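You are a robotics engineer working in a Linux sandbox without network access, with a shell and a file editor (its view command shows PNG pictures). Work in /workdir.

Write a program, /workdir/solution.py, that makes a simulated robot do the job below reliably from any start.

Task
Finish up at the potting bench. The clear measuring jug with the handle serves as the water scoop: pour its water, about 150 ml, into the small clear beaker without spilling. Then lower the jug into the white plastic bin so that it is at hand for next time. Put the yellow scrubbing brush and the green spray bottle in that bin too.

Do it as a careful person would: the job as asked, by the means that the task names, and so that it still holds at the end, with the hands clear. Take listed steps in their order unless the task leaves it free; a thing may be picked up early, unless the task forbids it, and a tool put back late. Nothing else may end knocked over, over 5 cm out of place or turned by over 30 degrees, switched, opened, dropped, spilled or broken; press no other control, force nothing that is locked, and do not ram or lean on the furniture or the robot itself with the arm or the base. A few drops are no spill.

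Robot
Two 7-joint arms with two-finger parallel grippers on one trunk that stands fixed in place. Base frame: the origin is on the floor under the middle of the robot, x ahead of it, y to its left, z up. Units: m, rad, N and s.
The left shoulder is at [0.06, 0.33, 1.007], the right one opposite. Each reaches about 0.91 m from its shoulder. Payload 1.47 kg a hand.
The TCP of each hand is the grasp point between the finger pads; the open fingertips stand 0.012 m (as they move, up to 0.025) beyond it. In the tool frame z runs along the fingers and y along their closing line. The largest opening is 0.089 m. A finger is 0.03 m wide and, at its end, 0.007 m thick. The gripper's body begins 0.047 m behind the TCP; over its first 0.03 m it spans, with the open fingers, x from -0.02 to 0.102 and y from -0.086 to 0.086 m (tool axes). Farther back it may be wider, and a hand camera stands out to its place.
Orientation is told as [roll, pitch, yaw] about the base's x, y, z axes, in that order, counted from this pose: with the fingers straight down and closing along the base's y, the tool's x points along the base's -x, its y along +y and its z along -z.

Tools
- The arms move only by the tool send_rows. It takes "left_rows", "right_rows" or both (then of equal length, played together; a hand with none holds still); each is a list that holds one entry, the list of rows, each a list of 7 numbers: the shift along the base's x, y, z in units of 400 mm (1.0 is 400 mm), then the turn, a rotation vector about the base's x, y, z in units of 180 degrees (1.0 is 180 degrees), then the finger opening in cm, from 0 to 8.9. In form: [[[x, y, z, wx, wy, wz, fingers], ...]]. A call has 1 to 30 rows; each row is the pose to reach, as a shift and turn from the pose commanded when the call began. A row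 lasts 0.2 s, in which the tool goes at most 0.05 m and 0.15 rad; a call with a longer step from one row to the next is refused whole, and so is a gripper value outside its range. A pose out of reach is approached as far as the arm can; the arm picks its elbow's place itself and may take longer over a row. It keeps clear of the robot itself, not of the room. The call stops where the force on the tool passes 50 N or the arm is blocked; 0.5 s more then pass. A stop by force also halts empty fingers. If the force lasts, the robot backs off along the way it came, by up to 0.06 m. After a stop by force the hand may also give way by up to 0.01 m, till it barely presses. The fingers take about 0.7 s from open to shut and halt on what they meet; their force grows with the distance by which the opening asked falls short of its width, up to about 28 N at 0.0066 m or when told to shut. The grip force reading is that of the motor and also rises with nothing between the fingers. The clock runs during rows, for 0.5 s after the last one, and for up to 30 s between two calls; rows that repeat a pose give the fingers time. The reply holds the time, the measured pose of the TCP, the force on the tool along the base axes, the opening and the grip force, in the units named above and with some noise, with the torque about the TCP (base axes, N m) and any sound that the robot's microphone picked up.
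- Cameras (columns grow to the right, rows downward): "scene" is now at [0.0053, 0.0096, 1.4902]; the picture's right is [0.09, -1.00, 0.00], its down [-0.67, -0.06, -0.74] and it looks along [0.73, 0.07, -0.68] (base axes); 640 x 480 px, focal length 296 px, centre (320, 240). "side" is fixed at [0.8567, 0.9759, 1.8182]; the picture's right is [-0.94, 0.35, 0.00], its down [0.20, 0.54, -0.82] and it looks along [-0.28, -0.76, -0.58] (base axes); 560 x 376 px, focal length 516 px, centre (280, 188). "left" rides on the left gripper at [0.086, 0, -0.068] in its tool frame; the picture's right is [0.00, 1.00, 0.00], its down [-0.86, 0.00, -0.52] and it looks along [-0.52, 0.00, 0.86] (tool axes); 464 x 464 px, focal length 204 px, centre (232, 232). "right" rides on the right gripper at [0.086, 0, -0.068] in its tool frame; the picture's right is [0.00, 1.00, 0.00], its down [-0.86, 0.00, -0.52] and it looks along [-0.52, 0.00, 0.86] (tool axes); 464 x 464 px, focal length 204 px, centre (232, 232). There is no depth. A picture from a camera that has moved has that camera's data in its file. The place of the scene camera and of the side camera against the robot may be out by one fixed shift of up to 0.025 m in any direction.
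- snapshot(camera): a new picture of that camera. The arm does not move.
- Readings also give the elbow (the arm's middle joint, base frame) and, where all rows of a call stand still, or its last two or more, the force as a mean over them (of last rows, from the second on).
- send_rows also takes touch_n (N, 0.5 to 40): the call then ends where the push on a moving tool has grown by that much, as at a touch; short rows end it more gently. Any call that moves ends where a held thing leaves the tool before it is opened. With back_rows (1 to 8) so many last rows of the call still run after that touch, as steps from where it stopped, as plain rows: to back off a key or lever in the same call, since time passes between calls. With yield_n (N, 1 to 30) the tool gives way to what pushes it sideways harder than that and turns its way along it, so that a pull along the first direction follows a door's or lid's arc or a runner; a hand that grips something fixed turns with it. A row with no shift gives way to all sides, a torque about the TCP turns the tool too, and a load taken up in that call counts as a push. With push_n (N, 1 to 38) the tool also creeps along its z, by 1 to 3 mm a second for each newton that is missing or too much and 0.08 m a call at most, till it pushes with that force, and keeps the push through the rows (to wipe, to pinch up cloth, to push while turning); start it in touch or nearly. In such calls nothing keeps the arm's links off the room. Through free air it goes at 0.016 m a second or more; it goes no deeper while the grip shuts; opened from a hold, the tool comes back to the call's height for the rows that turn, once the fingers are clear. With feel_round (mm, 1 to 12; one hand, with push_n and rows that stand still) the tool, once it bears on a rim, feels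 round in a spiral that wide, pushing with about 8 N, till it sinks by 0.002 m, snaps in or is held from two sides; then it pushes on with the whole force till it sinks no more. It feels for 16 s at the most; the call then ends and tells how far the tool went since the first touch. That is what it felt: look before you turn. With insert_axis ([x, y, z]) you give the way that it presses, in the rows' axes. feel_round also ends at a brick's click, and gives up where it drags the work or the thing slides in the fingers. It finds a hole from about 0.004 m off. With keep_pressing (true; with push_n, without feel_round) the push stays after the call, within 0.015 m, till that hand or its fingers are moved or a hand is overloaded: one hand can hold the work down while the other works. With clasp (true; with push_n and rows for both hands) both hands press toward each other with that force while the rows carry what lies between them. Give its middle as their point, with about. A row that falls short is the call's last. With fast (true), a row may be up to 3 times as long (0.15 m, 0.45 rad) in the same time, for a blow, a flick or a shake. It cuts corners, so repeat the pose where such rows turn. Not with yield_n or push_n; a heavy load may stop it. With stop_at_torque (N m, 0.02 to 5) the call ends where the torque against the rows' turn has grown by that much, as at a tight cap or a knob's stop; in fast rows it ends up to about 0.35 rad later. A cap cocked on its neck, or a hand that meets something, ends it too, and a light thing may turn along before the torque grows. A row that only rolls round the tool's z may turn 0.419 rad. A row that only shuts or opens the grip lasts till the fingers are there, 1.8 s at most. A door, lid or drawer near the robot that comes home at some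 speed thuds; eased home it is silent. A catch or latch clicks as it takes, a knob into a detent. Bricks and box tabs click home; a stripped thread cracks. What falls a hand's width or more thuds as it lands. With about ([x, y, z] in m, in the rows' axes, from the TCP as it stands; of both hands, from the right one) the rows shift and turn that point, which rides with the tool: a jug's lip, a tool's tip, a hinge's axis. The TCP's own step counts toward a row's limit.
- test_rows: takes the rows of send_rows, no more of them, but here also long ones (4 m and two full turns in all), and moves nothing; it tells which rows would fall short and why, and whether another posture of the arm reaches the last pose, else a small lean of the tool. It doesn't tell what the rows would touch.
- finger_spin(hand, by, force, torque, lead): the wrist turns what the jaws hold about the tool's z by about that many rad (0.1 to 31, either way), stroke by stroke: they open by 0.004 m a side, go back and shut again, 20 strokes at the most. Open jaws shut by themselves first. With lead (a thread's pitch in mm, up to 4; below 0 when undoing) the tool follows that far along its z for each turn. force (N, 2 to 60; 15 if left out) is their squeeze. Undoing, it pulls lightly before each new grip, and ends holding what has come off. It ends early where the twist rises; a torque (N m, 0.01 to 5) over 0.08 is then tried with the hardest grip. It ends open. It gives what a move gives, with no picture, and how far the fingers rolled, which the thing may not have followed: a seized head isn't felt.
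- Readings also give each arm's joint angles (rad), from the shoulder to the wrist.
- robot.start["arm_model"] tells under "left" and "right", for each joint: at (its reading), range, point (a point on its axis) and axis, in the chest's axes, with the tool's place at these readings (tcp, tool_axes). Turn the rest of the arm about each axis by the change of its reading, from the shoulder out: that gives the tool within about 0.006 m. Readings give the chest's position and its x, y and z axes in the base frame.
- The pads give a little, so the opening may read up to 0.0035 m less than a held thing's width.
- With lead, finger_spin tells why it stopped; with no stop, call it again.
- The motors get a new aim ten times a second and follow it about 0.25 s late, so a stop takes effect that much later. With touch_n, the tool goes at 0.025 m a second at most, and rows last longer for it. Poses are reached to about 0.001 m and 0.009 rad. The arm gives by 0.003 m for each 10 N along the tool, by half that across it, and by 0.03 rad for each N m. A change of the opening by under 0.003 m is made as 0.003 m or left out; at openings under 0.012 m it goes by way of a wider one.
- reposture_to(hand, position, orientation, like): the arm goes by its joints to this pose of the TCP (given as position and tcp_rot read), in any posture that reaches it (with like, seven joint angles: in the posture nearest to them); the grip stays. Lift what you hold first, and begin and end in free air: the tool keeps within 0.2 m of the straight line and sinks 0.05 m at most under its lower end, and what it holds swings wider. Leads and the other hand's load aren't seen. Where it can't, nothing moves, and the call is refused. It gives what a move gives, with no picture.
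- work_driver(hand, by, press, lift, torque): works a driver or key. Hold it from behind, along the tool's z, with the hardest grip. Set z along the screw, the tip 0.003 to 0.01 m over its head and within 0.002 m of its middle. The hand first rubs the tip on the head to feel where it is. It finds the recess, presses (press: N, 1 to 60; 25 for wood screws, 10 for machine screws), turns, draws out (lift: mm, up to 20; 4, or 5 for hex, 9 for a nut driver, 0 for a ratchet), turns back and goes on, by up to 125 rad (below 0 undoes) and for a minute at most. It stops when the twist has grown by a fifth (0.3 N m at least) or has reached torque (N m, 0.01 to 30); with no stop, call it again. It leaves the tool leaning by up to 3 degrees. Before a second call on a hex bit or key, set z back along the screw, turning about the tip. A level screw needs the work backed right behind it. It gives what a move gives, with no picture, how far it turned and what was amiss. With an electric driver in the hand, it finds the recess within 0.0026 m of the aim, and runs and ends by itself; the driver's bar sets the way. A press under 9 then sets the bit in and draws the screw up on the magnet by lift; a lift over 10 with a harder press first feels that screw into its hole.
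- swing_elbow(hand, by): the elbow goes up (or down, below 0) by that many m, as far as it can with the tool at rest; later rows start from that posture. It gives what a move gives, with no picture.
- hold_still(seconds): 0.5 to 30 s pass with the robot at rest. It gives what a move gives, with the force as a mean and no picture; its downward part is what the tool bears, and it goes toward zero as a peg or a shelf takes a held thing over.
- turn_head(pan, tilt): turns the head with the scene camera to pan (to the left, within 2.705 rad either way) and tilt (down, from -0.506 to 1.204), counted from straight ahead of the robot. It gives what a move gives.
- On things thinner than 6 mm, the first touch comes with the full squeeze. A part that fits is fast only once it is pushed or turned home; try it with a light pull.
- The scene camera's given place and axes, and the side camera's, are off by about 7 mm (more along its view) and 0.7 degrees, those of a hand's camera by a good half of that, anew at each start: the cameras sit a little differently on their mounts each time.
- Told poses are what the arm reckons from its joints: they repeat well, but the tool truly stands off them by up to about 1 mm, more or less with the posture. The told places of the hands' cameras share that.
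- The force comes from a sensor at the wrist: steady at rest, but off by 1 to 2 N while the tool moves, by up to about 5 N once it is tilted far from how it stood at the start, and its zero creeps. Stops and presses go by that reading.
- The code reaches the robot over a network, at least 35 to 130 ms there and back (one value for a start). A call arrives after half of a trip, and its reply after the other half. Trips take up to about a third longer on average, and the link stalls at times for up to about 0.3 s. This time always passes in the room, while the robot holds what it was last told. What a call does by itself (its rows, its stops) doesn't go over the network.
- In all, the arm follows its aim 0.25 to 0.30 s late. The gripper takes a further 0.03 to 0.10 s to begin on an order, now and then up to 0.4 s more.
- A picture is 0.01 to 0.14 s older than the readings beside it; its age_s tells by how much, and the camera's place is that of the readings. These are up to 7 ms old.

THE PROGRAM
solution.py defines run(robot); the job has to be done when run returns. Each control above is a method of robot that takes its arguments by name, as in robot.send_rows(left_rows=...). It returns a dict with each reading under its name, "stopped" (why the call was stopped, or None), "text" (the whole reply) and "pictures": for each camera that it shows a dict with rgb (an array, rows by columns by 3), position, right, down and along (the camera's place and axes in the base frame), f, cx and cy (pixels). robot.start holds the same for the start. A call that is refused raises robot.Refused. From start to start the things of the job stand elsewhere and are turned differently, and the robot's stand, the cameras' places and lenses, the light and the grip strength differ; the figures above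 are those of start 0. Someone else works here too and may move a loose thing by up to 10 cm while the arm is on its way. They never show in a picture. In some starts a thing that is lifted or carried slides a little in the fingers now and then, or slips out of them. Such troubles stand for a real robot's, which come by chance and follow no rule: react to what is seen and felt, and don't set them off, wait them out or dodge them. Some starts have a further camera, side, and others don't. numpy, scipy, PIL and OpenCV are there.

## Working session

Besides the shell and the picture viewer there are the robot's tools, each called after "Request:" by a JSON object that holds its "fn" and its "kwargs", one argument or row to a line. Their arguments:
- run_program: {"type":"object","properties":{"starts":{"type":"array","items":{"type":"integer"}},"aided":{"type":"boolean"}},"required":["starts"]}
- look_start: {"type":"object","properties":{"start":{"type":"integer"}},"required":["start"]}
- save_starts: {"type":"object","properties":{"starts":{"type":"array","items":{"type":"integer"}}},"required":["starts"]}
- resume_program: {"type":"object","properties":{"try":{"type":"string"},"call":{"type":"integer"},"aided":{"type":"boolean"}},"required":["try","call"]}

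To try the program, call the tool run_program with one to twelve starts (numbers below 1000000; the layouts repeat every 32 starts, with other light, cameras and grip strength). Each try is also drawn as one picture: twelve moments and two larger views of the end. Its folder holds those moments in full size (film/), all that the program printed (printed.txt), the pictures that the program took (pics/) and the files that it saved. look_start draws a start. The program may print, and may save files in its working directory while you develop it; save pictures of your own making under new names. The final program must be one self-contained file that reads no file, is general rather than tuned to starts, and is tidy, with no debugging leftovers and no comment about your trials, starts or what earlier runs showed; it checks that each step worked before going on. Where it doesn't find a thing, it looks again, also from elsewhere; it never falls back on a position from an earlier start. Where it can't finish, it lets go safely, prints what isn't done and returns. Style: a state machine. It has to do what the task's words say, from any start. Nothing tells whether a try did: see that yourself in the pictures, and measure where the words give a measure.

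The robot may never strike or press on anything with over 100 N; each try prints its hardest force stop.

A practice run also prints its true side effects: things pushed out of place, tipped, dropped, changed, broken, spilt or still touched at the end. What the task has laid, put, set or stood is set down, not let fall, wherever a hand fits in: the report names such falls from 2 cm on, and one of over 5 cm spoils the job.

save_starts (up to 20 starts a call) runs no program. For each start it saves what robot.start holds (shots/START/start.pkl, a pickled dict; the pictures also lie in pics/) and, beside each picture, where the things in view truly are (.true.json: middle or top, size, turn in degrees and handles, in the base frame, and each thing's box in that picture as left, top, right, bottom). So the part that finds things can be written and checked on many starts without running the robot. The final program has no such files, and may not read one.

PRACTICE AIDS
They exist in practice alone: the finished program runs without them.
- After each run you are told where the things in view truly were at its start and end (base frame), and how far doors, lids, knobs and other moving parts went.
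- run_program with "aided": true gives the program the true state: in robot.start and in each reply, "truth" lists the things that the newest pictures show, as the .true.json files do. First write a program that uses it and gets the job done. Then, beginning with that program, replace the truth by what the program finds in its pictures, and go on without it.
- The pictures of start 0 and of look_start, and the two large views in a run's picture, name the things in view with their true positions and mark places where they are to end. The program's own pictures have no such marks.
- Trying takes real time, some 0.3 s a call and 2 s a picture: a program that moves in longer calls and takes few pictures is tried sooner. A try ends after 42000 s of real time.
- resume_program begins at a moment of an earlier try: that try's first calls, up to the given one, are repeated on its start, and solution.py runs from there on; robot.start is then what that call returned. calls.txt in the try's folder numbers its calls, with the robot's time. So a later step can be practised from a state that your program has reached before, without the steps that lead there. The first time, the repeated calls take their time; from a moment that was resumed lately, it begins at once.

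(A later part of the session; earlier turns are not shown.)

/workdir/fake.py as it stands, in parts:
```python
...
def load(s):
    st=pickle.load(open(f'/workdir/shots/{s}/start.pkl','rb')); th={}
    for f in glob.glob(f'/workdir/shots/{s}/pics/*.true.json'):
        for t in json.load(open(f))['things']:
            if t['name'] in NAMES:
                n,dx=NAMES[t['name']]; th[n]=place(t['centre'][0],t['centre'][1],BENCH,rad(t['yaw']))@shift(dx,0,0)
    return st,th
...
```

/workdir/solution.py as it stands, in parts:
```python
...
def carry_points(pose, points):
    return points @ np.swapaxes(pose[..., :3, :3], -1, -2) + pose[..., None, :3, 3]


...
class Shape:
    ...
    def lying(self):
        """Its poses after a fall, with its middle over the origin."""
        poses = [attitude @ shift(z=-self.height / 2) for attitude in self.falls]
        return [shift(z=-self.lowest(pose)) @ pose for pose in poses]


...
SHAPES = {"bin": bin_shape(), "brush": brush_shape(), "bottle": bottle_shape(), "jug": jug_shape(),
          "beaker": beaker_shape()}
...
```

```bash
cd /workdir && sed -n 330,520p src/d_eyes.py; cat fake.py | head -150
```

```text
    def sums(self, pose, count=2):
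        """The evidence for the pose, and how much there could be, in so many views that show it best."""
        sums = np.array([self.look.fit(sight, pose[None], FINE)[0] for sight in self.sights])
        return sums[np.argsort(-sums[:, 0])[:count]].sum(0)

    def quality(self, pose):
        """The share of the possible evidence. One view will do if the thing is hidden in the others."""
        one, two = (evidence / max(possible, self.look.least_seen)
                    for evidence, possible in (self.sums(pose, 1), self.sums(pose)))
        return max(0.85 * one, two)

    def shows(self, pose):
        return self.quality(pose) > self.look.enough

    def nudged(self, pose, offsets):
        """The pose shifted, and turned about the thing's middle, by each of the offsets (count, 6)."""
        middle = shift(*self.shape.middle[0])
        return advance(pose @ middle, offsets[:, :3], offsets[:, 3:]) @ invert(middle)

    def settle(self, pose, distance, leeway, rounds):
        """The best pose about this far from the given one. A standing thing stays on its foot."""
        fallen, span = has_fallen(pose), np.ptp(self.shape.points[:, 0])
        spread = distance * np.array([1, 1, 0.3 * fallen, 6 * fallen, 6 * fallen, 2.5 / span])
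        worth = 0.0005 * self.sums(pose)[1]

        def score(offsets):
            return self.score(self.nudged(pose, offsets), leeway) - worth * length(offsets / (spread + 1e-9))

        return self.nudged(pose, search(score, spread, rounds * (1 + fallen), self.look.tries)[None])[0]

    def near(self, pose):
        return self.settle(self.settle(pose, 0.005, MIDDLING, 5), 0.002, FINE, 6)

    def likeliest(self, poses, count):
        scores = np.concatenate([sum(self.look.rough(sight, part) for sight in self.sights)
                                 for part in np.array_split(poses, len(poses) // 2000 + 1)])
        return poses[np.argsort(-scores)[:count]]

    def among(self, low, high, attitude=np.eye(4)):
        """The best pose with this attitude, turned any way, between two corners of a patch of the bench."""
        low = np.maximum(low, (self.world.front, self.world.right_end))
        high = np.maximum(np.minimum(high, (self.world.wall, 1.0)), low + 0.01)
        if self.look.round and tilt_of(attitude) == 0:
            spots = self.likeliest(grid(*map(np.arange, low, high, (0.007, 0.007))), 30)
            spots = (spots[:, None] @ shift(*combinations(*[np.linspace(-0.003, 0.003, 5)] * 2))).reshape(-1, 4, 4)
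            spots = spots[np.argsort(-self.score(spots))[:12]]
            poses = (spots[:, None] @ turn_z(rad(np.arange(0, 360, 10)))).reshape(-1, 4, 4)
        else:
            poses = grid(*map(np.arange, low, high, (0.018, 0.018)), rad(np.arange(0, 360, 20))) @ attitude
        poses = self.likeliest(poses, 200)
        poses = poses[np.argsort(-self.score(poses, MIDDLING))]
        tries = []
        while len(poses) and len(tries) < 4:
            tries.append(self.settle(poses[0], 0.005, MIDDLING, 4))
            move, spin = difference(poses[0], poses)
            poses = poses[(length(move) > 0.03) | (length(spin) > 0.5)]
        return self.near(tries[np.argmax(self.score(np.array(tries)))])

    def around(self, pose, reach=0.13):
        """The thing where it was, unless it clearly fits better somewhere close by. None if it doesn't show."""
        here = self.near(pose)
        middle = carry_points(pose, self.shape.middle)[0, :2]
        attitudes = self.shape.lying() if has_fallen(pose) else [np.eye(4)]
        there = self.better(here, [self.among(middle - reach, middle + reach, attitude) for attitude in attitudes])
        return there if self.shows(there) else None

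    def anywhere(self, may_lie, unless=None):
        """The best pose on the whole bench, unless the given one is about as good. None if it doesn't show."""
        attitudes, leftmost = ([np.eye(4), *self.shape.lying()], 0.9) if may_lie else ([np.eye(4)], 0.7)
        poses = [] if unless is None else [unless]
        poses += [self.among((-1, -1), (2, leftmost), attitude) for attitude in attitudes]
        pose = self.better(poses[0], poses[1:])
        return pose if self.shows(pose) else None

    def better(self, pose, rivals):
        """The best of the rivals if it is clearly better than the pose, else the pose."""
        scores = [self.score(each[None])[0] for each in (pose, *rivals)]
        scores[0] += 0.08 * abs(scores[0])
        return (pose, *rivals)[np.argmax(scores)]

    def as_seen(self, tool, hold):
        """The hold as the hand's camera sees it. At this short range it differs a little from the true one."""
        play = np.repeat([0.0015, 0.02], 3)
        worth = 0.01 * self.sums(tool @ invert(hold))[1]

        def score(offsets, leeway):
            strain = np.sum((offsets / play) ** 2, 1)
            return self.score(tool @ motions(offsets) @ invert(hold), leeway) - worth * strain

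        rough = search(lambda offsets: score(offsets, MIDDLING), play, 6, self.look.tries)
        fine = rough + search(lambda more: score(rough + more, FINE), play / 2, 8, self.look.tries)
        return hold @ invert(motions(fine[None])[0])

    def slide(self, tool, seen, catches):
        """How the thing has moved in the tool's frame since it was seen: not at all, unless that shows clearly."""
        loose, clear_gain = SLIDES["caught" if catches else self.name]
        worth = 0.01 * self.sums(tool @ invert(seen))[1]
        down = -tool[2, :3] * (1, 0, 1) / (length(tool[2, [0, 2]]) + 1e-9)
        ways = np.array([down, np.cross(down, (0, 1, 0)), (0, 1, 0)])

        def slides(offsets):
            return motions(np.c_[offsets[:, :3] @ ways, offsets[:, 3:]])

        def score(offsets, play=loose, leeway=FINE):
            strain = np.sum((offsets / play) ** 2, 1) + (np.minimum(offsets[:, 0], 0) / 0.002) ** 2
            return self.score(tool @ slides(offsets) @ invert(seen), leeway) - worth * strain

        def close_in(offsets, spread, play=loose, leeway=FINE):
            return offsets + search(lambda more: score(offsets + more, play, leeway), spread * play, 8, self.look.tries)

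        same = close_in(np.zeros(6), 0.45, STILL)
        firsts = same, close_in(same, 1.0, leeway=COARSE)
        others = np.array([close_in(close_in(first, 0.3, leeway=MIDDLING), 0.15) for first in firsts])
        gains = score(others) - score(same[None])
        best = slides(others)[np.argmax(gains)]
        return best if gains.max() > clear_gain * worth and self.shows(tool @ best @ invert(seen)) else np.eye(4)


def find_bench(views):
    """The bench's front edge and right end, from where wood shows at its height."""
    xs, ys = np.arange(0.15, 1.15, 0.004), np.arange(-1.0, 0.6, 0.01)
    wood = sum(sample(Sight(view).evidence("wood"), view.project(bench_grid(xs, ys))) for view in views)
    deep = round(BENCH_DEPTH / 0.004)
    first = np.argmax(np.convolve(wood[:, ys > -0.5].sum(1), np.ones(deep), "valid"))
    end = np.argmin(np.cumsum(wood[first:first + deep].sum(0)))
    return xs[first], min(ys[end], -0.5)


def find_clutter(views, world):
    """Low boxes over the patches of the bench where no wood shows and no known thing is."""
    xs, ys = np.arange(world.front + 0.02, world.wall - 0.02, 0.01), np.arange(world.right_end + 0.03, 0.9, 0.01)
    seen = []
    for view in views:
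        known = view.mask([carry_points(pose, SHAPES[name].points) for name, pose in world.things.items()])
        evidence = Sight(view).evidence("wood") * (1 - cv2.dilate(known, np.ones((7, 7))))
        seen.append(sample(evidence, view.project(bench_grid(xs, ys))))
    covered = (np.min(seen, 0) < -0.1) & (np.max(seen, 0) < 0.5)
    patches, _ = ndimage.label(ndimage.binary_opening(ndimage.binary_closing(covered), np.ones((5, 5))))
    return [box_solid((xs[x][0] - 0.025, ys[y][0] - 0.025, BENCH), (xs[x][-1] + 0.025, ys[y][-1] + 0.025, BENCH + 0.04))
            for x, y in ndimage.find_objects(patches)]


def scene_offset(view, world):
    """How far the head's camera is off its told place, from the things that the hands' cameras have found."""
    finders = [Finder(name, [view], world) for name in world.things]
    possible = [max(finder.sums(world.things[finder.name])[1], finder.look.least_seen) for finder in finders]

    def score(offsets):
        back = shift(*-(offsets @ view.axes.T).T)
        return sum(finder.score(back @ world.things[finder.name], MIDDLING) / most
                   for finder, most in zip(finders, possible))
    return view.camera.offset + search(score, (0.012, 0.012, 0.012), 12, 48)


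class Eyes:
    """The hands' cameras and the head's."""

    def __init__(self, body):
        self.body = body
        self.cameras = {name: Camera() for name in (*HANDS, "scene")}
        self.first_views = [self.view_of(hand, body.readings["pictures"][hand]) for hand in HANDS]

    def view_of(self, name, picture):
        hand = (self.body.tool(name), self.body.width(name)) if name in HANDS else None
        return View(picture, self.cameras[name], hand)

    def look(self, *names):
        """New pictures of these cameras, or of all."""
        return [self.view_of(name, self.body.picture(name)) for name in names or self.cameras]

    def get_bearings(self, views):
        """Learns from a picture of each camera how it sees and sits, and returns a first map of the bench."""
        *hand_views, scene_view = views
        for view in views:
            view.camera.wood = view.wood
        for view, first_view in zip(hand_views, self.first_views):
            view.camera.offset = mount_offset([view, first_view])
        world = World(*find_bench(hand_views), {}, [])
        for name in SHAPES:
            pose = Finder(name, hand_views, world).anywhere(may_lie=False)
            if pose is not None:
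                world = world.moved(name, pose)
        if world.things:
            scene_view.camera.offset = scene_offset(scene_view, world)
        return replace(world, clutter=find_clutter(hand_views, world))


"""Offline stand-in: kinematics + perfect eyes + injected troubles. usage: fake.py TROUBLE_LEVEL seeds..."""
import sys, pickle, json, glob, time, traceback
exec(open('/workdir/solution.py').read().split('_run = run')[0])
NAMES={'measuring jug':('jug',-0.015),'lab beaker':('beaker',0.002),'linen basket':('bin',0),'bench brush':('brush',0),'plant mister':('bottle',0.0075)}
def load(s):
    st=pickle.load(open(f'/workdir/shots/{s}/start.pkl','rb')); th={}
    for f in glob.glob(f'/workdir/shots/{s}/pics/*.true.json'):
        for t in json.load(open(f))['things']:
            if t['name'] in NAMES:
                n,dx=NAMES[t['name']]; th[n]=place(t['centre'][0],t['centre'][1],BENCH,rad(t['yaw']))@shift(dx,0,0)
    return st,th
FRONT=pickle.load(open('/workdir/v/front.pkl','rb'))
class Fake:
    class Refused(Exception): pass
    def __init__(s,seed,level):
        s.start,s.th=load(seed%32); s.front=FRONT[seed%32]; s.rng=np.random.default_rng(seed); s.level=level
        s.arms={h:Arm(s.start,h) for h in HANDS}; s.q={h:np.array(s.start[h+'_joint angles']) for h in HANDS}
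        s.w={h:0.0888 for h in HANDS}; s.held=None; s.water=1.5; s.ev=[]; s.n=0; s.rows=0; s.pics=0; s.min_gap=(1,'')
        s.budget={'slide':3,'slip':1,'move':1}
    def tool(s,h): return s.arms[h].forward(s.q[h][None])[0][0]
    def world(s): return World(s.front,-0.65,dict(s.th),[])
    def floor(s,n): return BENCH+BIN_FLOOR*s.world().within_walls(n,s.th[n],0.01)
    def reply(s,stopped=None):
        r={'stopped':stopped,'time_s':0}; s.n+=1
        for h in HANDS:
            T=s.tool(h); f=0
            if s.held and s.held[1]==h:
                n=s.held[0]; f=-{'jug':1.7+s.water,'brush':1.5,'bottle':5}[n]+5000*max(0,s.floor(n)-SHAPES[n].lowest(s.th[n]))
            r.update({h+'_position':T[:3,3],h+'_tcp_rot':Rotation.from_matrix((T@invert(FINGERS_DOWN))[:3,:3]).as_euler('xyz'),h+'_joint angles':s.q[h].copy(),h+'_width':s.w[h],h+'_contact_force':[0,0,f]})
        return r
    def turn_head(s,**k): return s.reply()
    def hold_still(s,**k): return s.reply()
    def snapshot(s,camera): s.pics+=1; return {'pictures':{camera:None},'stopped':None}
    def reposture_to(s,hand,position,orientation,like):
        if s.rng.random()<0.03*s.level: raise s.Refused('no way')
        s.q[hand]=np.array(like); return s.reply()
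    def chance(s,kind,p):
        if s.budget[kind]>0 and s.rng.random()<p*s.level: s.budget[kind]-=1; return True
    def free(s,n,P):
        w=s.world(); pts=carry_points(P,SHAPES[n].points)
        return clearance(pts[None],0.0,w.obstacles(without=n))[0]>0.004 and pts[:,0].min()>s.front
    def drop(s,n):
        P=s.th[n]; c=carry_points(P,SHAPES[n].middle)[0]; lie=s.rng.random()<0.6 and not (n=='jug' and s.water>0)
        for k in range(500):
            Q=place(*(c[:2]+s.rng.normal(0,0.01+0.0005*k,2)),BENCH,s.rng.uniform(-3.14,3.14) if lie else yaw_of(P))
            if lie: Q=Q@SHAPES[n].lying()[s.rng.integers(2)]
            if s.free(n,Q) and (s.world().within_walls(n,Q) or not s.world().within_walls(n,Q,0.06)): break
        s.th[n]=Q; s.ev.append(f'SLIP {n}{" lying" if lie else ""}{" in bin" if s.world().in_bin(n) else ""}')
    def send_rows(s,left_rows=None,right_rows=None,touch_n=None):
        h='left' if left_rows else 'right'; rows=np.array((left_rows or right_rows)[0]); T0=s.tool(h); arm=s.arms[h]
        assert 1<=len(rows)<=30; steps=np.diff(np.vstack([np.zeros(6),rows[:,:6]]),axis=0)
        if length(steps[:,:3]).max()*0.4>0.05 or length(steps[:,3:]).max()*np.pi>0.19: s.ev.append('LONG ROW'); raise s.Refused('long row')
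        for row in rows:
            s.rows+=1; T=advance(T0,row[:3]*0.4,row[3:6]*np.pi)
            for _ in range(3): s.q[h]=np.clip(s.q[h]+np.clip(arm.correction(s.q[h][None],T[None])[0][0],-0.4,0.4),*np.array(s.start['arm_model'][h]['range']).T)
            T=s.tool(h); f=row[6]/100
            if s.held and s.held[1]==h:
                n,_,hold=s.held
                if f>s.w[h]:
                    s.held=None; s.w[h]=f; gap=SHAPES[n].lowest(s.th[n])-s.floor(n)
                    if gap>0.003: s.ev.append(f'FALL {n} {gap:.3f}')
                    P=s.th[n]
                    if not has_fallen(P): s.th[n]=place(P[0,3],P[1,3],s.floor(n),yaw_of(P))
                    continue
                s.th[n]=T@invert(hold); low=SHAPES[n].lowest(s.th[n])-s.floor(n)
                if n=='jug' and tilt_of(s.th[n])>rad(80) and s.water and not has_fallen(s.picked):
                    s.water=0; off=length((carry_points(s.th[n],JUG_LIP[None])[0]-s.th['beaker'][:3,3])[:2])
                    if off>0.03: s.ev.append(f'SPILL {off:.3f}')
                if low>0.02 and s.chance('slide',0.004):
                    d=min(low,s.rng.choice([0.005,0.008,0.02])); s.held=(n,h,shift(*s.picked[2,:3]*d)@hold@turn_y(s.rng.normal(0,0.06 if n=='jug' else 0.02))); s.th[n]=T@invert(s.held[2]); s.ev.append(f'slide {n} {d:.3f}')
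                if low>0.02 and tilt_of(s.th[n])<rad(25) and s.chance('slip',0.005):
                    s.held=None; s.w[h]=0; s.drop(n); return s.reply('the held thing left the tool')
                if touch_n and low<0: return s.reply('touch')
            else:
                s.w[h]=f
                if f==0:
                    for n,gs in (('jug',jug_grips()+pouring_grips()),('brush',brush_grips()),("bottle",bottle_grips()+lying_bottle_grips())):
                        for g in gs:
                            if not s.held and not has_moved(s.th[n]@g.tool,T,0.008,0.1): s.held=(n,h,invert(s.th[n])@T); s.w[h]=g.width; s.picked=s.th[n]; s.ev+=['head']*(n=='bottle' and not g.catches)
            if s.chance('move',0.002):
                n=s.rng.choice(list(s.th)); w=s.world()
                if not (s.held and s.held[0]==n) and (n=='bin' or not w.in_bin(n)) and length(s.th[n][:3,3]-T[:3,3])>0.16 and not (n=='beaker' and tilt_of(s.th['jug'])>rad(50)):
                    inside=[m for m in s.th if m!='bin' and w.in_bin(m)] if n=='bin' else []
                    for _ in range(30):
                        a=s.rng.uniform(0,6.3); D=shift(0.08*np.cos(a),0.08*np.sin(a))
                        pts=carry_points(D@s.th[n],SHAPES[n].points); o=w
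                        for m in inside: o=o.without(m)
                        if clearance(pts[None],0.0,o.obstacles(without=n))[0]>0.02 and pts[:,0].min()>s.front and not(s.held and s.held[0] in inside):
                            for m in [n]+inside: s.th[m]=D@s.th[m]
                            s.ev.append(f'move {n}'); break
        return s.reply()
class Eyes:
    def __init__(s,body): s.body=body
    def look(s,*names): return [s.body.picture(n) for n in names or range(3)]
    def get_bearings(s,views): return replace(R.world(),clutter=[box_solid((R.front+0.15,0.5,0.9),(R.front+0.45,0.75,0.94))])
class Finder:
    def __init__(s,name,views,world,look=None): s.name=name
    def near(s,pose): return R.th[s.name]
    def around(s,pose): return R.th[s.name] if length((pose-R.th[s.name])[:2,3])<0.14 and has_fallen(pose)==has_fallen(R.th[s.name]) else None
    def anywhere(s,may_lie,unless=None): return R.th[s.name]
    def as_seen(s,tool,hold): return hold
    def slide(s,tool,seen,catches): return invert(R.held[2])@seen if R.held and has_moved(seen,R.held[2],0.003,0.03) else np.eye(4)
import io, contextlib
for seed in map(int,sys.argv[2:]):
    R=Fake(seed,float(sys.argv[1])); t0=time.time(); out=io.StringIO(); job=Job(R); costs=[]
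    def spar(name,ways,world,count=12,f=job.sparing):
        t=time.time(); r=f(name,ways,world,count)
        if count==12 and job.errand: costs.append(f'{r[1].cost[0]:.1f}/{r[0]:.0f}({time.time()-t:.0f}s)')
        return r
    job.sparing=spar
    with contextlib.redirect_stdout(out):
        try: job.run()
        except Exception: print('CRASH',traceback.format_exc())
    w=R.world(); ok=all(w.in_bin(n) for n in STOW_ORDER) and R.water==0
    lines=[l.replace('Trouble in ','')[:70] if 'Trouble' in l else l for l in out.getvalue().splitlines() if not l.startswith('Done')]
    print(seed,'OK' if ok else 'FAIL',list(job.errands_begun.values()),['lying '+n for n in STOW_ORDER if has_fallen(R.th[n])],R.ev,*costs,f'calls {R.n} rows {R.rows} pics {R.pics} {time.time()-t0:.0f}s',*lines[:14],sep=' ',flush=True)
```

```bash
cd /workdir && export OMP_NUM_THREADS=1 && cat k4.py | head -50; timeout 300 python3 k4.py 2>&1 | tail -60; cat src/z_drop.py; cat story.py | head -40
```

```text
"""Where and when things slid or slipped by themselves; which bottle grips were used."""
from pl import *
import os
G=bottle_grips()
for d in sorted(glob.glob('runs/01[4-7]_*')):
    d=d[5:]
    if not os.path.exists(f'runs/{d}/calls.pkl'): continue
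    calls=pickle.load(open(f'runs/{d}/calls.pkl','rb')); used=[]; out=[]; t_lift=None
    for i,c in enumerate(calls,1):
        e=c.get('errand'); r=c['reply']; now=r.get('time_s',now if i>1 else 0)
        if not e or e['hold'] is None: t_lift=None; continue
        if t_lift is None:
            t_lift=now
            if e['name']=='bottle': used.append('head' if e['grip'][2,3]>0.18 else 'collar' if e['grip'][2,3]>0.1 else 'body')
        if r.get('stopped') and 'left the tool' in r['stopped']:
            out.append(f"   {i} {e['name']} OUT {r['time_s']-t_lift:.1f}s after grip at {r[e['hand']+'_position']} {[t for t in c['tags'] if t in ('take','bring','draw_in','pour','bring_to_beaker','tip_back')]} {r['text'][-200:]!r}")
    print(d,used); 
    if out: print('\n'.join(out))
014_start0 []
014_start10 []
015_start1 ['collar']
   89 brush OUT 5.7s after grip at [0.5744, -0.4789, 1.0886] ['bring'] '72]\nchest axes: [[1.0, 0.0, 0.0], [0.0, 1.0, 0.0], [0.0, 0.0, 1.0]]\nhead pan, tilt: [0.0, 0.723]\nstopped in row 5 (right hand): the held thing left the tool; the commanded pose is now the measured one'
015_start11 ['collar']
015_start17 ['collar']
015_start2 ['collar']
015_start3 ['collar']
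015_start31 ['collar']
015_start4 []
015_start5 ['collar', 'collar']
015_start6 ['head']
015_start7 ['collar']
015_start8 ['collar']
015_start9 ['collar']
016_start12 ['collar']
016_start13 ['head']
016_start14 ['collar']
016_start15 ['head', 'collar']
016_start16 ['head']
   108 bottle OUT 7.9s after grip at [0.727, 0.0898, 1.2496] ['bring'] '01, 0.0], [0.0001, 1.0, 0.0001], [0.0, -0.0001, 1.0]]\nhead pan, tilt: [0.002, 0.723]\nheard: thud\nstopped in row 15 (left hand): the held thing left the tool; the commanded pose is now the measured one'
016_start18 ['collar']
016_start19 ['collar']
016_start20 ['collar']
016_start21 ['collar']
016_start30 ['head']
016_start31 []
   74 brush OUT 6.7s after grip at [0.4221, -0.2022, 1.123] ['bring'] '.0, 0.0, 0.0], [0.0, 1.0, -0.0001], [0.0, 0.0001, 1.0]]\nhead pan, tilt: [0.0, 0.721]\nheard: thud\nstopped in row 6 (right hand): the held thing left the tool; the commanded pose is now the measured one'
016_start4 ['collar']
017_start0 ['collar']
017_start16 ['collar', 'body', 'body']
017_start22 ['collar']
017_start23 ['collar']
017_start24 ['collar', 'collar']
   128 bottle OUT 15.4s after grip at [0.6484, 0.2154, 1.1969] ['bring'] 'xes: [[1.0, 0.0, 0.0], [0.0, 1.0, 0.0], [0.0, 0.0, 1.0]]\nhead pan, tilt: [0.0, 0.721]\nheard: thud\nstopped in row 1 (left hand): the held thing left the tool; the commanded pose is now the measured one'
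017_start25 ['collar', 'body']
   245 bottle OUT 13.7s after grip at [0.6396, -0.0419, 1.107] ['bring'] 'es: [[1.0, 0.0, 0.0], [0.0, 1.0, 0.0], [0.0, 0.0, 1.0]]\nhead pan, tilt: [0.0, 0.723]\nheard: thud\nstopped in row 22 (left hand): the held thing left the tool; the commanded pose is now the measured one'
017_start26 ['collar']
   70 brush OUT 6.5s after grip at [0.519, -0.2305, 1.0154] ['draw_in'] '69]\nchest axes: [[1.0, 0.0, 0.0], [0.0, 1.0, 0.0], [0.0, 0.0, 1.0]]\nhead pan, tilt: [0.0, 0.721]\nstopped in row 3 (right hand): the held thing left the tool; the commanded pose is now the measured one'
017_start27 ['collar']
017_start28 ['collar', 'head']
017_start29 ['collar']
017_start31 ['collar']
017_start7 ['collar']


import inspect
DROP = {"jug", "brush", "bottle"}
_follow = Body.follow
def follow(self, hand, route, **k):
    frame = inspect.stack(0)[1]
    job = frame.frame.f_locals.get('self'); e = getattr(job, 'errand', None)
    if frame.function == 'bring' and e.name in DROP and not job.must_pour(e.name) and e.spot is None and len(route) == 4:
        DROP.discard(e.name)
        rng = np.random.default_rng(int(abs(self.joints(hand)).sum() * 1000))
        poses = self.rows_to(hand, route, 0.025, 0.1)
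        _follow(self, hand, poses[:rng.integers(2, max(3, int(0.7 * len(poses))))])
        print('drop', e.name, np.round(self.tool(hand)[:3, 3], 2), self.readings['time_s'])
        self.set_fingers(hand, 0.089 if e.name == 'bottle' else e.grip.opening); self.set_fingers(hand, 0.0)
        raise Trouble('let go for practice')
    return _follow(self, hand, route, **k)
Body.follow = follow
"""story.py RUN...: the states of a run in short, with the true and the believed pose of the thing at each errand."""
from rv import *
ST=('survey','approach','take','bring_to_beaker','pour','tip_back','draw_in','bring','set_down','check_place','recover')
AB=dict(zip(ST,'sv ap tk bb po tb di br sd cp RE'.split()))
for d in sys.argv[1:]:
    calls=pickle.load(open(f'runs/{d}/calls.pkl','rb')); print('==',d); last=None; line=''; truth={}; name=None
    for i,c in enumerate(calls,1):
        for t in c['reply'].get('truth') or []: truth[t['name']]=t
        st=[t for t in c['tags'] if t in ST]; s=st[-1] if st else None
        if s!=last and s:
            if s=='approach':
                e=c['errand']; name=e['name']; P=c['world']['things'][name]; t=truth.get(TN[name])
                line+=f"\n {i} {name} {e['hand'][0]} true {np.round(t['centre'],2).tolist()} tilt {t.get('tilt',0)} err {short(name,P,[t])}:"
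            line+=f' {AB[s]}'+(str(i) if s=='recover' else '')
        last=s
    print(line[:1500]); w=calls[-1]['world']
    print('  END',*[f"{n} {np.round(truth[TN[n]]['centre'],2).tolist()} tilt {truth[TN[n]].get('tilt',0)};" for n in STOW_ORDER])
```

```bash
cd /workdir && export OMP_NUM_THREADS=1 && mkdir -p old/v6 && cp src/*.py old/v6/ && cat sub.py && cat pl.py | head -60 && python3 - <<'E'
exec(open('solution.py').read())
for P in SHAPES['bottle'].lying():
    print(np.round(carry_points(P,np.array([[0,0,0.152],[0,0,0.162],[0,0,0],[0,0,0.2]])),4))
E
grep -n "kind_of\|WIDE_OPEN\|lying" src/*.py
```

```text
def sub(p,*pairs):
    p='/workdir/'+p; s=open(p).read()
    for a,b in pairs:
        if isinstance(a,tuple): a=s[s.index(a[0]):s.index(a[1],s.index(a[0]))]
        assert a in s,(p,a); s=s.replace(a,b)
    open(p,'w').write(s)
"""pl.py helpers: a Job at a recorded moment, for planning offline."""
from rv import *
def job_at(d,call=-1):
    calls=pickle.load(open(f'/workdir/runs/{d}/calls.pkl','rb')); st,_=pickle.load(open(f'/workdir/runs/{d}/log.pkl','rb'))
    class R: start=st; Refused=RuntimeError
    job=Job(R()); c=calls[call if call<0 else call-1]
    for k in calls[:calls.index(c)+1 if False else (len(calls) if call<0 else call)]: job.body.readings.update(k['reply'])
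    job.world=World(**c['world'])
    return job,calls
def show(w):
    for n,P in w.things.items(): print(' ',n,P[:3,3],'yaw',round(np.degrees(yaw_of(P))),'tilt',round(np.degrees(tilt_of(P))),'axis',P[:3,2])
    print('  front',w.front,'end',w.right_end,[(s[0][:3,3],s[1]) for s in w.clutter])
def why(job,hand,name,only=None):
    p=job.planner(hand,name); g=job.grips[job.world.kind_of(name)]; pose=job.world.things[name]
    tools=np.array([x.tool for x in g]); idx,j=p.arm.postures(pose@tools)
    print(hand,'stretch',np.round(p.stretch(pose@tools),1).tolist())
    for i,q in zip(idx,j):
        tool,links=p.arm.balls(q[None])
        parts={'bench':[job.world.bench()],'wall':job.world.obstacles()[:1],'clutter':job.world.clutter,**{n:solids_at(n,P) for n,P in job.world.things.items()}}
        out=[]
        for n,s in parts.items():
            a=p.hand_gap(tool,s)[0] if n!=name else 1; b=[clearance(links[:,k:k+1],LINK_RADII[k],s)[0] for k in range(links.shape[1])]; c=clearance(links[:,-1:],ELBOW_REACH,s)[0] if n!=name else 1
            if a<0.006: out.append(f'{n}:hand{1000*a:.0f}')
            if min(b)<0.006: out.append(f'{n}:link{np.argmin(b)}:{1000*min(b):.0f}')
            if c<0.006: out.append(f'{n}:elbow{1000*c:.0f}')
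        print('  grip',i,np.round(q,1),out)
[[ 0.      0.0393  0.0183]
 [ 0.      0.0493  0.0174]
 [ 0.     -0.1121  0.0315]
 [ 0.      0.0872  0.0141]]
[[ 0.     -0.0393  0.0183]
 [ 0.     -0.0493  0.0174]
 [ 0.      0.1121  0.0315]
 [ 0.     -0.0872  0.0141]]
src/a_geometry.py:166:    def lying(self):
src/a_geometry.py:307:    def kind_of(self, name):
src/a_geometry.py:310:        return "lying bottle" if lies else name
src/b_arm.py:19:HALF_OPEN, WIDE_OPEN = 0.056, 0.089
src/c_plan.py:72:def lying_bottle_grips():
src/c_plan.py:78:        grips.append(make_grip(tool, WIDE_OPEN, 0.081, 0.02 * abs(lean - 80) + 0.1 * abs(roll)))
src/c_plan.py:159:        self.hand = hand_balls(WIDE_OPEN if world.kind_of(name) == "lying bottle" else HALF_OPEN)
src/c_plan.py:364:            spots = np.vstack([spots] + [spots @ attitude for attitude in SHAPES[self.name].lying()])
src/d_eyes.py:393:        attitudes = self.shape.lying() if has_fallen(pose) else [np.eye(4)]
src/d_eyes.py:399:        attitudes, leftmost = ([np.eye(4), *self.shape.lying()], 0.9) if may_lie else ([np.eye(4)], 0.7)
src/f_job.py:66:                      "lying bottle": lying_bottle_grips()}
src/f_job.py:198:        grips = self.grips[world.kind_of(name)]
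src/f_job.py:217:        takes = planner.takes(self.grips[world.kind_of(name)], self.lookout[hand], 8)
src/f_job.py:251:            grips = self.grips[self.world.kind_of(name)]
```

```bash
cd /workdir && export OMP_NUM_THREADS=1 && python3 - <<'E'
import pickle,glob,json,numpy as np
for d in ['016_start16','017_start16','017_start25','017_start24','017_start28','017_start22','017_start23','017_start7','017_start0']:
    calls=pickle.load(open(f'runs/{d}/calls.pkl','rb')) if False else None
E
timeout 500 python3 story.py 016_start16 017_start16 017_start25 017_start24 017_start28 017_start0 2>&1 | cut -c1-260
```

```text
== 016_start16
 sv
 9 jug l true [0.44, 0.28, 0.97] tilt 0 err 1/0: ap tk bb po tb br sd sv
 58 brush r true [0.4, -0.28, 0.94] tilt 0 err 2/0: ap tk br sd sv
 93 bottle l true [0.7, 0.29, 1.01] tilt 0 err 4/0: ap tk br RE109 sv
  END jug [0.65, -0.16, 0.98] tilt 0; brush [0.83, -0.22, 0.95] tilt 0; bottle [0.73, 0.34, 0.92] tilt 95;
== 017_start16
 sv
 9 jug l true [0.44, 0.28, 0.97] tilt 0 err 1/0: ap tk bb po tb di br RE45 sv
 69 brush r true [0.4, -0.28, 0.94] tilt 0 err 2/0: ap tk di br RE91 sv
 101 brush r true [0.56, -0.43, 0.94] tilt 0 err 3/0: ap tk di br sd cp sv
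 137 bottle l true [0.7, 0.29, 1.01] tilt 0 err 1/0: ap tk di br RE160 br RE169 br sd cp sv
 194 bottle l true [0.3, 0.33, 1.23] tilt 37 err 308/65: ap RE199 sv
 209 bottle r true [0.44, 0.13, 0.92] tilt 95 err 3/2: ap tk br RE229 br sd cp sv
 261 bottle l true [0.48, 0.16, 0.92] tilt 95 err 5/2: ap tk br sd cp sv
  END jug [0.72, 0.16, 0.95] tilt 86; brush [0.66, -0.05, 0.95] tilt 0; bottle [0.55, 0.23, 0.92] tilt 95;
== 017_start25
 sv
 9 jug l true [0.49, 0.35, 0.97] tilt 0 err 1/0: ap tk bb po tb di br RE45 sv
 76 jug l true [0.29, 0.33, 0.05] tilt 86 err 902/4: ap RE81 sv
 105 jug l true [0.29, 0.33, 0.05] tilt 86 err 903/4: ap RE111 sv
 121 brush r true [0.55, -0.36, 0.94] tilt 0 err 6/0: ap tk di br RE143 sv
 153 bottle l true [0.8, 0.36, 1.01] tilt 0 err 6/0: ap tk di br RE175 br sd cp sv
 213 bottle l true [0.44, 0.52, 1.2] tilt 36 err 257/69: ap RE218 sv
 228 bottle l true [0.62, 0.3, 0.92] tilt 95 err 3/1: ap tk di br RE246 sv
 256 bottle l true [0.59, 0.14, 0.92] tilt 95 err 2/2: ap RE271 sv
  END jug [0.29, 0.33, 0.05] tilt 86; brush [0.64, -0.4, 0.93] tilt 106; bottle [0.59, 0.14, 0.92] tilt 95;
== 017_start24
 sv
 9 jug r true [0.42, 0.24, 0.97] tilt 0 err 3/0: ap tk bb po tb br RE44 sv
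 54 brush r true [0.4, -0.31, 0.94] tilt 0 err 2/0: ap tk di br RE76 sv
 107 bottle l true [0.7, 0.23, 1.01] tilt 0 err 3/0: ap tk di br RE130 sv
 140 bottle l true [0.65, 0.18, 1.01] tilt 0 err 2/0: ap tk di br sd cp sv
  END jug [0.51, 0.25, 0.95] tilt 86; brush [0.19, -0.79, 0.04] tilt 170; bottle [0.61, -0.04, 1.02] tilt 0;
== 017_start28
 sv
 9 jug r true [0.5, 0.25, 0.97] tilt 0 err 4/0: ap tk bb po tb di br RE46 sv
 56 jug l true [0.59, 0.18, 0.95] tilt 86 err 5/-1: ap tk br sd cp sv
 92 jug r true [0.47, -0.02, 0.97] tilt 0 err 5/0: ap tk di br sd cp sv
 128 brush r true [0.49, -0.21, 0.94] tilt 0 err 3/0: ap tk di br RE150 sv
 160 brush r true [0.48, -0.07, 0.93] tilt 106 err 3/-2: ap tk di br sd cp sv
 198 bottle l true [0.73, 0.3, 1.01] tilt 0 err 7/0: ap tk br sd cp sv
 232 bottle r true [0.48, -0.04, 1.01] tilt 0 err 6/0: ap tk di br RE254 sv
  END jug [0.77, -0.26, 0.98] tilt 0; brush [0.83, -0.1, 0.93] tilt 106; bottle [0.53, 0.02, 0.92] tilt 95;
== 017_start0
 sv
 9 jug r true [0.42, 0.27, 0.97] tilt 0 err 3/0: ap tk bb po tb di br RE46 br sd cp sv
 69 brush r true [0.67, -0.31, 0.94] tilt 0 err 2/0: ap tk di br RE91 sv
 101 brush r true [0.65, -0.3, 0.94] tilt 0 err 2/0: ap tk di br sd cp sv
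 137 bottle l true [0.66, 0.33, 1.01] tilt 0 err 2/0: ap tk di br RE160 sv
  END jug [0.74, 0.02, 0.98] tilt 0; brush [0.73, -0.11, 0.95] tilt 0; bottle [0.7, 0.46, 0.92] tilt 95;
```

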